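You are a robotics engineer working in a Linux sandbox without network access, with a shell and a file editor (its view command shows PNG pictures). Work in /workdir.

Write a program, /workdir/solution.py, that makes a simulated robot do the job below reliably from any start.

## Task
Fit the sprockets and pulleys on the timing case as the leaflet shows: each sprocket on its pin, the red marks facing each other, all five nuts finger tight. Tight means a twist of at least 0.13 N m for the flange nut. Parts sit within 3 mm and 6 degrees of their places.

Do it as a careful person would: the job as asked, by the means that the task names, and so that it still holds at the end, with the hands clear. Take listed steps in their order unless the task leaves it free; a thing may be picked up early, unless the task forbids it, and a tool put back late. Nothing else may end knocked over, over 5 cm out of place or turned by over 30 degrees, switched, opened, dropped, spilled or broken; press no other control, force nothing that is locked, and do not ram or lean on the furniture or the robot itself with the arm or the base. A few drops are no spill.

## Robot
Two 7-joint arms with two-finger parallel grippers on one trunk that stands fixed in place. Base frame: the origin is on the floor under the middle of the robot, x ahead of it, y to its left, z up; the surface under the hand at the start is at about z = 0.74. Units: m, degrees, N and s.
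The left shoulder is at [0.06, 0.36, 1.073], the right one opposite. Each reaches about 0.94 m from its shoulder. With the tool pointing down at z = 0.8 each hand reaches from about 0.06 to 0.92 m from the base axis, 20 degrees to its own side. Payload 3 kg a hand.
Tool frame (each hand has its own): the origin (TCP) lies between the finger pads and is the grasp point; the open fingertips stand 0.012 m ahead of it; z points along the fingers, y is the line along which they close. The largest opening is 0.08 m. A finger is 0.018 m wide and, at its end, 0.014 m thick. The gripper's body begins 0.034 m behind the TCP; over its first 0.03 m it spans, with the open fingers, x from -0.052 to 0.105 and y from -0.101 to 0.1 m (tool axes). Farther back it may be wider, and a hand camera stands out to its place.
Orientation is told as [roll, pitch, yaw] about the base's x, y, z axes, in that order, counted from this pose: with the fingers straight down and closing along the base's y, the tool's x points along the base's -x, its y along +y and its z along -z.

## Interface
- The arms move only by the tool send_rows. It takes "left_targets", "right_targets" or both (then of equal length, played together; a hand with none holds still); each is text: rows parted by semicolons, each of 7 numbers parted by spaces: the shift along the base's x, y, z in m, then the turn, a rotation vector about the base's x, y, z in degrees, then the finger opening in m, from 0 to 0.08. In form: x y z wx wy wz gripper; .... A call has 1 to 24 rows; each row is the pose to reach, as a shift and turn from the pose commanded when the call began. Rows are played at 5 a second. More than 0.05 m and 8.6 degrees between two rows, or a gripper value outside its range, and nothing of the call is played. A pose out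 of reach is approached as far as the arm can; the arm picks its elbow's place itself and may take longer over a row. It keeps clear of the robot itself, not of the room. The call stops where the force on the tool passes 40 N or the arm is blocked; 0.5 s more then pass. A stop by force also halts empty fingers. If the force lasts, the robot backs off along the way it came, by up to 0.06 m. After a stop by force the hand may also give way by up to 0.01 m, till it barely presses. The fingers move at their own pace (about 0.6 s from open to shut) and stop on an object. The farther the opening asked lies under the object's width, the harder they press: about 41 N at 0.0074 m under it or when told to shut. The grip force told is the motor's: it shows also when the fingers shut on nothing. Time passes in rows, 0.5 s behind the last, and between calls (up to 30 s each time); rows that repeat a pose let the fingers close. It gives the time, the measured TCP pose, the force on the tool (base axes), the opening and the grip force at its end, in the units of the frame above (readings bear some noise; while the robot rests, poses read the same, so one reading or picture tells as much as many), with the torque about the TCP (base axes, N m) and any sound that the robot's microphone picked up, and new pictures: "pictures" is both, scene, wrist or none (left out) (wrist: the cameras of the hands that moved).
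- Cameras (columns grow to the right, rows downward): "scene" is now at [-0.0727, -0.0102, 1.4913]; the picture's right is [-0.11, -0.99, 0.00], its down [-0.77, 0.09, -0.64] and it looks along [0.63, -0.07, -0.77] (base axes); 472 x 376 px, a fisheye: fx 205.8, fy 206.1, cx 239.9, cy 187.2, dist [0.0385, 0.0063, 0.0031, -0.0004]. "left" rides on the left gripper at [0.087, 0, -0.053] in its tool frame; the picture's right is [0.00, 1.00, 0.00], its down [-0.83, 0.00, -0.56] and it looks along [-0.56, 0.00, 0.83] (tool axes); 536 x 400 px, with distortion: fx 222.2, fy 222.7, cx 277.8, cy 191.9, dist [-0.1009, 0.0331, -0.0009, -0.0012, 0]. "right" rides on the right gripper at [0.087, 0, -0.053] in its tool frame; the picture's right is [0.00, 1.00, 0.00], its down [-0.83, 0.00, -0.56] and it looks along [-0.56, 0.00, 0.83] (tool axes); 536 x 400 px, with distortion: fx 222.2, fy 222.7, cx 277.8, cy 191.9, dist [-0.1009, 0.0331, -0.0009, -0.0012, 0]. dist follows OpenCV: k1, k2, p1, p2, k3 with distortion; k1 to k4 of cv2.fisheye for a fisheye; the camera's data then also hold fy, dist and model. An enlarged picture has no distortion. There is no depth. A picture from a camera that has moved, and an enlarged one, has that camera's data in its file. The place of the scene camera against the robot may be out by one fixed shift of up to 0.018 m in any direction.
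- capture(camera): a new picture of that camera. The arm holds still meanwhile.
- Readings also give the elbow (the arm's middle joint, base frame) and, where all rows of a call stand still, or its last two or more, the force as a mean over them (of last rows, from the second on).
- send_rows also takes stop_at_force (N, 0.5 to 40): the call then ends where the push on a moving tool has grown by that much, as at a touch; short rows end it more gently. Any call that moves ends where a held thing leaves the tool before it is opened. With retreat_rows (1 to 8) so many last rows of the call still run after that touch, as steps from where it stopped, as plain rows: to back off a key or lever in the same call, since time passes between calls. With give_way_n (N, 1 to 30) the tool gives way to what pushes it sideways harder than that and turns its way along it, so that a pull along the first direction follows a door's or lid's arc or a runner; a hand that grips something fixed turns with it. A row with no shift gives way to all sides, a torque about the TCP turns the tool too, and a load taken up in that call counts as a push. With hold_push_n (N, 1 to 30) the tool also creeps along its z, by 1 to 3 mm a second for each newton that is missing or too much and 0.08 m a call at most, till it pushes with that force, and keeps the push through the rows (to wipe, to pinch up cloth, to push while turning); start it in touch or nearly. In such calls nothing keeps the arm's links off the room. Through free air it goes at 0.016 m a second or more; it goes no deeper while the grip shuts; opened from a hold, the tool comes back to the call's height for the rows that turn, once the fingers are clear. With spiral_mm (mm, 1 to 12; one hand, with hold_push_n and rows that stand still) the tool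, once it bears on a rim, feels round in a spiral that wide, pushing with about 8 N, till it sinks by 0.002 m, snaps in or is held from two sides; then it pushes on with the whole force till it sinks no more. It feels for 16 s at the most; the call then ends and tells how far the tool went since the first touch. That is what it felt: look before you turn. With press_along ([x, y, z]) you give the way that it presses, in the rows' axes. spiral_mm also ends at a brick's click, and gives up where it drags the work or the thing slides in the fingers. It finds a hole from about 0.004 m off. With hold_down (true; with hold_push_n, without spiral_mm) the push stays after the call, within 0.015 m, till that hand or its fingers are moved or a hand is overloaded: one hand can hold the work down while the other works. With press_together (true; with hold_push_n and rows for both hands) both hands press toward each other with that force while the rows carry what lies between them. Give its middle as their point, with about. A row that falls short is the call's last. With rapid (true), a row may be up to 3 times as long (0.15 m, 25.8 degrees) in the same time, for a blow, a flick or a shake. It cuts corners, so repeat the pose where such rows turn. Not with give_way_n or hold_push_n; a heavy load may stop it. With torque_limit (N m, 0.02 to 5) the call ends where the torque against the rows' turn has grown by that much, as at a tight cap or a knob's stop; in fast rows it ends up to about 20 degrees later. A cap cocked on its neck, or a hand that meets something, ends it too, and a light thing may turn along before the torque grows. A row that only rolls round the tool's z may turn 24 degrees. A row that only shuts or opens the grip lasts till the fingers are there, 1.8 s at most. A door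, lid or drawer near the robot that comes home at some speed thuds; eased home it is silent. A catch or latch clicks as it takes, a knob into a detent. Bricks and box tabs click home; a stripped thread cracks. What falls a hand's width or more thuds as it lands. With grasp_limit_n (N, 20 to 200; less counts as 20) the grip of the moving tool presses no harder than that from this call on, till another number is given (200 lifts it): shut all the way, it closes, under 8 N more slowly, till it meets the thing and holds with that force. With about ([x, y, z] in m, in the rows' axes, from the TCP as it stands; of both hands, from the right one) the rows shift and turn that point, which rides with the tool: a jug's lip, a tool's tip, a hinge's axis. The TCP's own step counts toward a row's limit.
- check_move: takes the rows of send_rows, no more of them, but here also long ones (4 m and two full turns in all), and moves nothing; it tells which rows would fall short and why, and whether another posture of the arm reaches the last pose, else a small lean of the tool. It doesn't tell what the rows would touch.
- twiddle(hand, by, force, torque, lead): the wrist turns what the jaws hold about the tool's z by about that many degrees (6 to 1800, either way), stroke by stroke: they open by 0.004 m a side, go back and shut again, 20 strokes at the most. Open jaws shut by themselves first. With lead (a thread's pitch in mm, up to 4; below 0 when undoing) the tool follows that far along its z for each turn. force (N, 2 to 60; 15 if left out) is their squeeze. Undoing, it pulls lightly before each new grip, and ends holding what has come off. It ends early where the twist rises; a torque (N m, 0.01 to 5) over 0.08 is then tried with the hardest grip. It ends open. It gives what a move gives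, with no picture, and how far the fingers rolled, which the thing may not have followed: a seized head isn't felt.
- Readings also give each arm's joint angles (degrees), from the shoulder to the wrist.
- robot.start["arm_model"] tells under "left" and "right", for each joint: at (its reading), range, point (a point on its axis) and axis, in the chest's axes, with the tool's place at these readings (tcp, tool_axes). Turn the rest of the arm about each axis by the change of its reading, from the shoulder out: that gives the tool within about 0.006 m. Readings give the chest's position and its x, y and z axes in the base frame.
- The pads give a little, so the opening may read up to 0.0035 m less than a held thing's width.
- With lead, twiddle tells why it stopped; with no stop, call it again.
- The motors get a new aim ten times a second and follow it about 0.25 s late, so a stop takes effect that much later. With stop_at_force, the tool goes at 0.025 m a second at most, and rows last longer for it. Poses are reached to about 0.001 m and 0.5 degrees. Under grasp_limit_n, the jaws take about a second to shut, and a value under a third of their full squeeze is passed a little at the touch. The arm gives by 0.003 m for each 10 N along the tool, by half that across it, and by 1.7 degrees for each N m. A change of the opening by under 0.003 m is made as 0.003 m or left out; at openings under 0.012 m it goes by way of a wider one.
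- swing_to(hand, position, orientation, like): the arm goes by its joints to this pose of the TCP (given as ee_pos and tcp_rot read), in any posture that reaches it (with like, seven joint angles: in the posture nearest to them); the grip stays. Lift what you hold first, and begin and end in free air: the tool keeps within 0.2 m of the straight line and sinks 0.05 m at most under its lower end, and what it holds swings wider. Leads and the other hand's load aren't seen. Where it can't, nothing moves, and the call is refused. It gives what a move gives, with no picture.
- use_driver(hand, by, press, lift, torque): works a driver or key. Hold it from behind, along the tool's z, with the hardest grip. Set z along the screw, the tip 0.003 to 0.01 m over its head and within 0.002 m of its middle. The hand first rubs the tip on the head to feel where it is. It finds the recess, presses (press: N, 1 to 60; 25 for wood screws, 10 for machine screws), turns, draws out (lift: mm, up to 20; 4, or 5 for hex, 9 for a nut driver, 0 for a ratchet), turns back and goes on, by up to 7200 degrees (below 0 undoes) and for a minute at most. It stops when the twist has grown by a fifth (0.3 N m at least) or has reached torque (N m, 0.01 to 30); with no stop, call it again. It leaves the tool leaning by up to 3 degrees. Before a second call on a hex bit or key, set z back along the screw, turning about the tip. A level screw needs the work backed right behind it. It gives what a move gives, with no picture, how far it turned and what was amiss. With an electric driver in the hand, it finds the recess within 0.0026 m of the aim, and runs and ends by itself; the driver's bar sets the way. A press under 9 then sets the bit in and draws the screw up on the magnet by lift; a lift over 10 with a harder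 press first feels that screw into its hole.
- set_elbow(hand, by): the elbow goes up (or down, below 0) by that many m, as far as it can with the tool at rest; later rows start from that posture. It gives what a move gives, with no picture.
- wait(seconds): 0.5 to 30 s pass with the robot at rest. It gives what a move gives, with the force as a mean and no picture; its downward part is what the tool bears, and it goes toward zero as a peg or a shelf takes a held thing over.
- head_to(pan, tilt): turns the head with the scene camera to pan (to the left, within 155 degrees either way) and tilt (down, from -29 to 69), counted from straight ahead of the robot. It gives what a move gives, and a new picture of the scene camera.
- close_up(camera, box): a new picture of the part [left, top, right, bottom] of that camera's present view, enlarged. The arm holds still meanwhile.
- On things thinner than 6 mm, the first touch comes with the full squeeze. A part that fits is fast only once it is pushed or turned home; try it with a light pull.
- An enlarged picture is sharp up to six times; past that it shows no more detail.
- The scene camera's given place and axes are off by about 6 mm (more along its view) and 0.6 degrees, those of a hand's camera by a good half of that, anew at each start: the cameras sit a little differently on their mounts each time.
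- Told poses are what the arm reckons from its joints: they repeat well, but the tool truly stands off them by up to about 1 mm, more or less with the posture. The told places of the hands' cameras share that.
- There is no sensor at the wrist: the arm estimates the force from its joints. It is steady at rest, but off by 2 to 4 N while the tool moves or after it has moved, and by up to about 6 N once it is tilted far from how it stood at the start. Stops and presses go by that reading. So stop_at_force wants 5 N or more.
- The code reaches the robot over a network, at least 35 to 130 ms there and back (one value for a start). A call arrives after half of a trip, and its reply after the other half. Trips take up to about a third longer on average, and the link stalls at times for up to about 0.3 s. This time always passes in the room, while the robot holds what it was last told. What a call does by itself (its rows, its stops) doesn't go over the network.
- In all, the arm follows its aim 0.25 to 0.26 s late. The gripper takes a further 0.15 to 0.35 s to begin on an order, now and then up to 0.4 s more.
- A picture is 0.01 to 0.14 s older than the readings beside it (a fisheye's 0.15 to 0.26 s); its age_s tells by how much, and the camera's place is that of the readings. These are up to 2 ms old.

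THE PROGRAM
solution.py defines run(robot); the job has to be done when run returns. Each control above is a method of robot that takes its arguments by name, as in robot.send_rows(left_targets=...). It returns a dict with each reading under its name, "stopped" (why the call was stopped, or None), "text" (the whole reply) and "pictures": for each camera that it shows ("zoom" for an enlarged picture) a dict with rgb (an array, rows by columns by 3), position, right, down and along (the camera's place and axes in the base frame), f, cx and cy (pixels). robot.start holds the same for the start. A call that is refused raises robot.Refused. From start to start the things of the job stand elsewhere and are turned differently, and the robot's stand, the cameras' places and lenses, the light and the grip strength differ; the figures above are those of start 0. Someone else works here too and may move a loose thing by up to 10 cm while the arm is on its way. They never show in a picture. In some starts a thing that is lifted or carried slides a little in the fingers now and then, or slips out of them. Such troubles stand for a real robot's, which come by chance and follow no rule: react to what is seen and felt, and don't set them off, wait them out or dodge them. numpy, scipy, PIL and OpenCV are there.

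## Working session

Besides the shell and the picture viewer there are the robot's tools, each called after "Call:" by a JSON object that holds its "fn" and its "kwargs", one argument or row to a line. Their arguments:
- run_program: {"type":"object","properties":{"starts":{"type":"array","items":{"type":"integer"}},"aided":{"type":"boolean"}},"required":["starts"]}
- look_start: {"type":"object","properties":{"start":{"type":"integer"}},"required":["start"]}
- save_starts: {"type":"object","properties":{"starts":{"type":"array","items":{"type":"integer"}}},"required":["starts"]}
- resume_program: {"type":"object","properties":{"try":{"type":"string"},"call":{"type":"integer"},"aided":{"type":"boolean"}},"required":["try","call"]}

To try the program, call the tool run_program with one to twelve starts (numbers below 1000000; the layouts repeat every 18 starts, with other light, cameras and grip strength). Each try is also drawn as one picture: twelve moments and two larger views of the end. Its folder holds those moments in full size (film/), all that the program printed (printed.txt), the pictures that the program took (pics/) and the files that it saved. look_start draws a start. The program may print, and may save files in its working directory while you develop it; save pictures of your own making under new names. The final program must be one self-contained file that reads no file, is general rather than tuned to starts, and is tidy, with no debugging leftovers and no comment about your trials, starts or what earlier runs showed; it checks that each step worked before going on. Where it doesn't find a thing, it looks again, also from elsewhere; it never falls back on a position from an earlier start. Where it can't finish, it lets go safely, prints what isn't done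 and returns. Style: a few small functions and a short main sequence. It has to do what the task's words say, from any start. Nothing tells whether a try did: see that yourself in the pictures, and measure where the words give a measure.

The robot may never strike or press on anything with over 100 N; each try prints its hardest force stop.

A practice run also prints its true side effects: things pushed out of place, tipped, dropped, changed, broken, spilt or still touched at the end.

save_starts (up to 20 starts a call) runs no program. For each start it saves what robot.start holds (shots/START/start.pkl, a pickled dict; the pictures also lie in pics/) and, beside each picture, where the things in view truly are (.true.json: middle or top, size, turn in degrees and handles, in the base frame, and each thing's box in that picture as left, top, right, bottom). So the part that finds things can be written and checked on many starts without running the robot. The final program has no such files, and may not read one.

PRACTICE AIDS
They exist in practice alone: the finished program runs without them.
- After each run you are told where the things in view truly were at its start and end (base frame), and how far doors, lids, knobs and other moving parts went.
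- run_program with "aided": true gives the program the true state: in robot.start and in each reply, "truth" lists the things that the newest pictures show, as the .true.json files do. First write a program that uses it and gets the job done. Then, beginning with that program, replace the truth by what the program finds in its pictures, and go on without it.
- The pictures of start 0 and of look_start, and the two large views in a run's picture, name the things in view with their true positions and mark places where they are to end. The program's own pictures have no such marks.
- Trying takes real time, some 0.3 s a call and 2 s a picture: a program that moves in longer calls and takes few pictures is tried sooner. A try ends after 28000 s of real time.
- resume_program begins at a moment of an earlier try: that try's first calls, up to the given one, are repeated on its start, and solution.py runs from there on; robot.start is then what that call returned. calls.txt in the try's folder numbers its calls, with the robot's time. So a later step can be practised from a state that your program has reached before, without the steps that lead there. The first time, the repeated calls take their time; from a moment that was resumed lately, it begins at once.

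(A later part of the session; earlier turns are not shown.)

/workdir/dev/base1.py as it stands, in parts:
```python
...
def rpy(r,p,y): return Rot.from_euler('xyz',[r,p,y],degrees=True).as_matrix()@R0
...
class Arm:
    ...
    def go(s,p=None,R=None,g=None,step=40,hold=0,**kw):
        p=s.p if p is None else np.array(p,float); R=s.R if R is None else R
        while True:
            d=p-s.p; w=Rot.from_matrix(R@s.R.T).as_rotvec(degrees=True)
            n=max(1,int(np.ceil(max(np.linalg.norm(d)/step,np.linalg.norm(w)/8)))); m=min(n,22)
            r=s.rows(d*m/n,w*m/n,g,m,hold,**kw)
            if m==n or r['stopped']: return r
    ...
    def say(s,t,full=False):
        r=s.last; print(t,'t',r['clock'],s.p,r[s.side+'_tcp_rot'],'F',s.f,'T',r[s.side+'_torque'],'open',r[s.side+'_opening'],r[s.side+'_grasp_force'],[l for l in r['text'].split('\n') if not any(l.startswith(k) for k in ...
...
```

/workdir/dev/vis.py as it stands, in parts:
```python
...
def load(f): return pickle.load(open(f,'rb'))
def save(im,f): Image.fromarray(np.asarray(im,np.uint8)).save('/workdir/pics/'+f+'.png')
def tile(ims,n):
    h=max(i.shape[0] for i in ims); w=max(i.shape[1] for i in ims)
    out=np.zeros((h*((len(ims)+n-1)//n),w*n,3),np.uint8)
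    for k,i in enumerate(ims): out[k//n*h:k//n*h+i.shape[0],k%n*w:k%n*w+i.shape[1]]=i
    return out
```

```bash
cd /workdir; head -36 runs/010_start0/printed.txt | cut -c1-700; cd dev; python3 - <<'E'
from vis import *
import glob
D='../runs/010_start0/'
save(tile([load(n)['rgb'][::-1,::-1] for n in sorted(glob.glob(D+'tw*.pkl'))+[D+'done.pkl']],3),'t1')
E
```

```text
start t 116.3 [652.6  12.9 827.8] [0.2, 0.0, 0.2] F [-0.4  1.1  4. ] T [-0.02, -0.09, 0.13] open 0.0163 41.0 ['stops so far: 2, the hardest at 41 N']
tw t 165.3 [652.8  12.8 824. ] [0.6, 0.3, -0.7] F [-0.8  1.4 -0.3] T [-0.06, -0.14, 0.0] open 0.0265 0.0 ['stops so far: 2, the hardest at 41 N', 'fingers rolled: 720.0', 'strokes: 6']
[29.0, 44.4, 3.6, 90.1, -2.5, 45.5, 34.0] 41.233439445495605
tw t 215.1 [652.3  12.8 820.8] [0.9, 0.9, -0.7] F [-1.3  0.8  1.4] T [0.01, -0.22, -0.08] open 0.0265 0.0 ['stops so far: 2, the hardest at 41 N', 'fingers rolled: 720.0', 'strokes: 6']
[29.0, 44.9, 3.5, 89.7, -1.7, 45.8, 33.5] 89.58835291862488
tw t 265.2 [652.9  12.3 818.6] [1.4, 1.3, -1.1] F [-1.4  1.1  0.3] T [-0.01, -0.3, -0.04] open 0.0269 0.1 ['stops so far: 2, the hardest at 41 N', 'fingers rolled: 720.0', 'strokes: 6']
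[28.6, 45.3, 3.8, 89.5, -1.1, 45.7, 33.1] 153.48689126968384
tw t 277.2 [652.6  12.5 818.5] [0.8, 1.3, -9.7] F [-1.7  1.8  0.7] T [-0.07, -0.23, 0.02] open 0.0269 0.0 ['stops so far: 2, the hardest at 41 N', 'fingers rolled: 2.0', 'strokes: 2', 'stopped: the twist at the wrist rose to the torque asked for']
[30.3, 45.2, 1.9, 89.4, 0.2, 45.8, 41.3] 173.37705993652344
the twist at the wrist rose to the torque asked for
wait [ 0.   0.  -0.1] [0.8, 1.3, -9.7] [-2.   0.1  1.2] [30.2, 39.4, 2.0, 89.8, 0.3, 51.3, 41.4]
wait [ 0.   0.  -0.1] [0.8, 1.3, -9.7] [-2.1  0.   1.4] [30.2, 39.4, 2.0, 89.8, 0.3, 51.3, 41.4]
wait [ 0.   0.1 -0.1] [0.8, 1.3, -9.7] [-2.2  0.1  1.3] [30.2, 39.4, 2.0, 89.8, 0.3, 51.3, 41.4]
zero [ 0.   0.  -0.1] [0.8, 1.3, -9.7] [-2.3  0.   1.2] [30.2, 39.4, 2.0, 89.8, 0.3, 51.3, 41.4]
zero [ 0.   0.  -0.1] [0.8, 1.3, -9.7] [-2.1  0.3  1.2] [30.2, 39.4, 2.0, 89.8, 0.3, 51.3, 41.4]
x+.2 [ 0.   0.1 -0.1] [0.8, 1.3, -9.7] [-2.3 -0.1  1.2] [30.2, 39.4, 2.0, 89.8, 0.3, 51.3, 41.4]
x+.2 [ 0.   0.1 -0.1] [0.8, 1.3, -9.7] [-2.1  0.   1.1] [30.2, 39.4, 2.0, 89.8, 0.3, 51.3, 41.4]
x+.2 [ 0.   0.  -0.1] [0.8, 1.3, -9.7] [-2.1  0.1  1.3] [30.2, 39.4, 2.0, 89.8, 0.3, 51.3, 41.4]
x+.2 [ 0.9 -0.1  0. ] [0.8, 1.3, -9.7] [-1.3 -0.6  1.8] [30.2, 39.6, 2.0, 89.6, 0.3, 51.4, 41.3]
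x+.2 [0.9 0.  0.1] [0.8, 1.3, -9.7] [-1.3 -0.6  1.7] [30.2, 39.6, 2.0, 89.6, 0.3, 51.4, 41.3]
x+.2 [0.9 0.  0.1] [0.8, 1.3, -9.7] [-1.2 -0.6  1.9] [30.2, 39.6, 2.0, 89.6, 0.3, 51.4, 41.3]
x+.2 [0.9 0.  0.1] [0.8, 1.3, -9.7] [-1.4 -0.4  1.7] [30.2, 39.6, 2.0, 89.6, 0.3, 51.4, 41.3]
x+.2 [0.9 0.  0.1] [0.8, 1.3, -9.7] [-1.4 -0.5  1.9] [30.2, 39.6, 2.0, 89.6, 0.3, 51.4, 41.3]
x-.2 [0.9 0.  0.1] [0.8, 1.3, -9.7] [-1.3 -0.4  1.8] [30.2, 39.6, 2.0, 89.6, 0.3, 51.4, 41.3]
x-.2 [0.9 0.  0.1] [0.8, 1.3, -9.7] [-1.2 -0.4  1.8] [30.2, 39.6, 2.0, 89.6, 0.3, 51.4, 41.3]
x-.2 [0.9 0.  0.1] [0.8, 1.3, -9.7] [-1.5 -0.6  1.9] [30.2, 39.6, 2.0, 89.6, 0.3, 51.4, 41.3]
x-.2 [0.9 0.  0.1] [0.8, 1.3, -9.7] [-1.3 -0.4  1.8] [30.2, 39.6, 2.0, 89.6, 0.3, 51.4, 41.3]
x-.2 [0.9 0.  0.1] [0.8, 1.3, -9.7] [-1.2 -0.6  1.7] [30.2, 39.6, 2.0, 89.6, 0.3, 51.4, 41.3]
x-.2 [0.  0.  0.1] [0.8, 1.3, -9.7] [-1.  -0.8  1.1] [30.2, 39.4, 2.0, 89.8, 0.3, 51.2, 41.4]
x-.2 [ 0.1 -0.1  0. ] [0.8, 1.3, -9.7] [-1.1 -0.6  1.2] [30.2, 39.4, 2.0, 89.8, 0.3, 51.2, 41.3]
x-.2 [ 0.1 -0.1  0. ] [0.8, 1.3, -9.7] [-1.1 -0.7  1.2] [30.2, 39.4, 2.0, 89.8, 0.3, 51.2, 41.3]
y+.2 [ 0.1 -0.1  0. ] [0.8, 1.3, -9.7] [-1.2 -0.7  1.1] [30.2, 39.4, 2.0, 89.8, 0.3, 51.2, 41.3]
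y+.2 [ 0.1 -0.1  0. ] [0.8, 1.3, -9.7] [-0.9 -0.6  1.3] [30.2, 39.4, 2.0, 89.8, 0.3, 51.2, 41.3]
y+.2 [ 0.1 -0.1  0. ] [0.8, 1.3, -9.7] [-1.2 -0.8  1.1] [30.2, 39.4, 2.0, 89.8, 0.3, 51.2, 41.3]
y+.2 [ 0.1  0.9 -0.1] [0.8, 1.3, -9.7] [-1.4 -0.6  0.5] [30.3, 39.5, 2.0, 89.6, 0.2, 51.3, 41.4]
y+.2 [0.2 0.8 0. ] [0.8, 1.3, -9.7] [-1.5 -0.7  0.6] [30.3, 39.5, 2.0, 89.6, 0.3, 51.3, 41.4]
```

View /workdir/pics/t1.png

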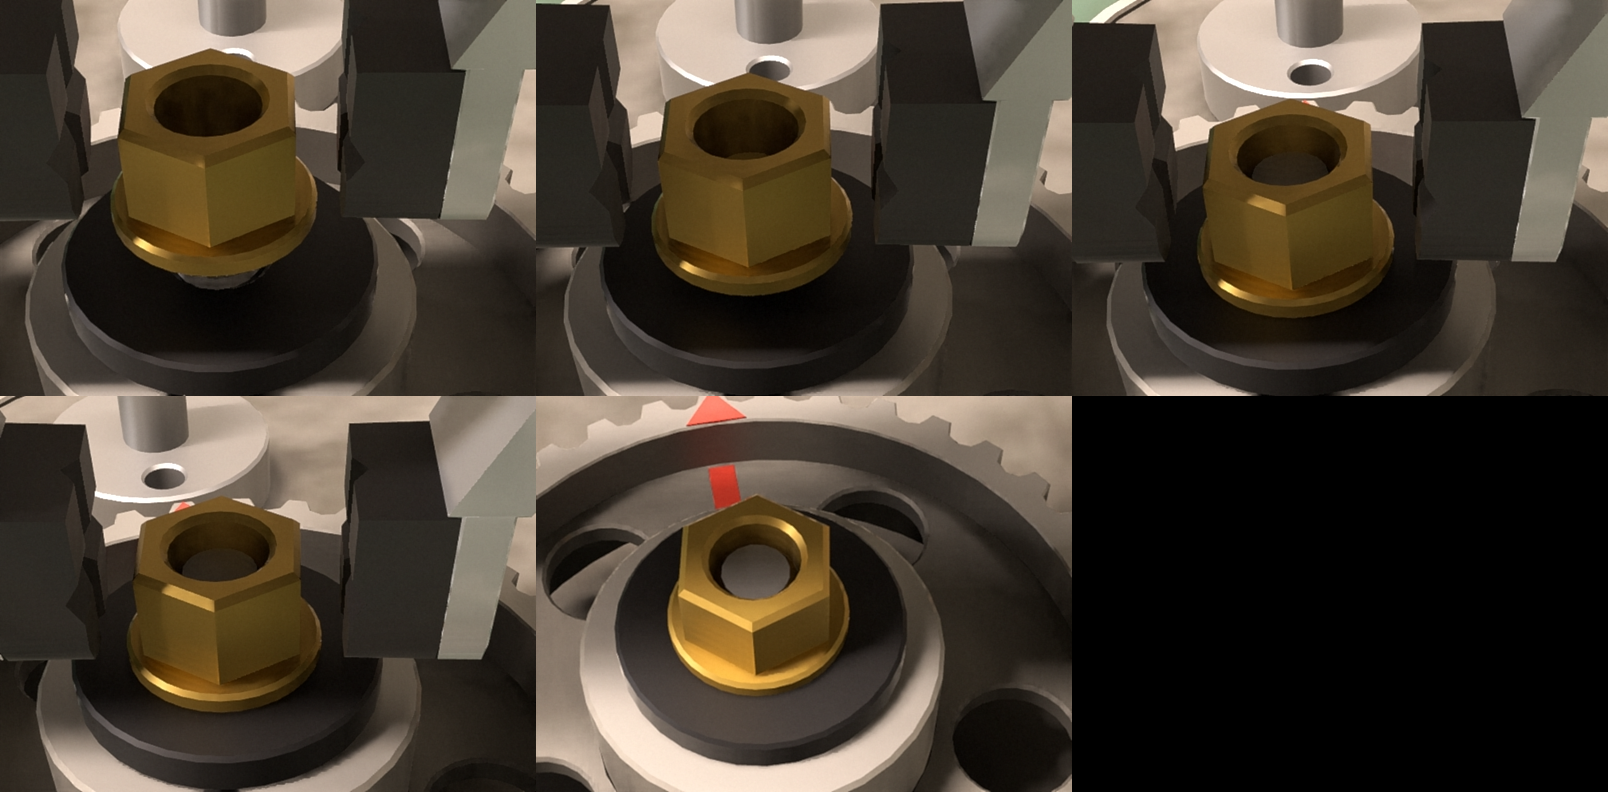

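```bash
cd /workdir; cat dev/base1.py > solution.py; cat >> solution.py <<'E'
def run(robot):
    t0=time.time()
    L=Arm(robot,'left'); R=Arm(robot,'right')
    k=0
    for a,ys in ((L,(120,420)),(R,(-170,-470))):
        a.go([min(a.p[0],600),a.p[1],1100],g=80)
    R.go([450,-450,1100])
    for a,ys in ((L,(120,420)),(R,(-170,-470))):
        for x,y,pit in ((420,ys[0],15),(690,ys[0],0),(690,ys[1],0),(420,ys[1],15)):
            a.go([x,y,1090],rpy(0,pit,0),step=48); a.say('s')
            r=robot.close_up(camera=a.side,box=[114,0,442,245]); p=r['pictures']['zoom']; p['tcp']=a.p/1e3; p['R']=a.R; p['side']=a.side
            pickle.dump(p,open('s%d.pkl'%k,'wb')); k+=1
    print('real',time.time()-t0)
E
```

```text
(no output)
```

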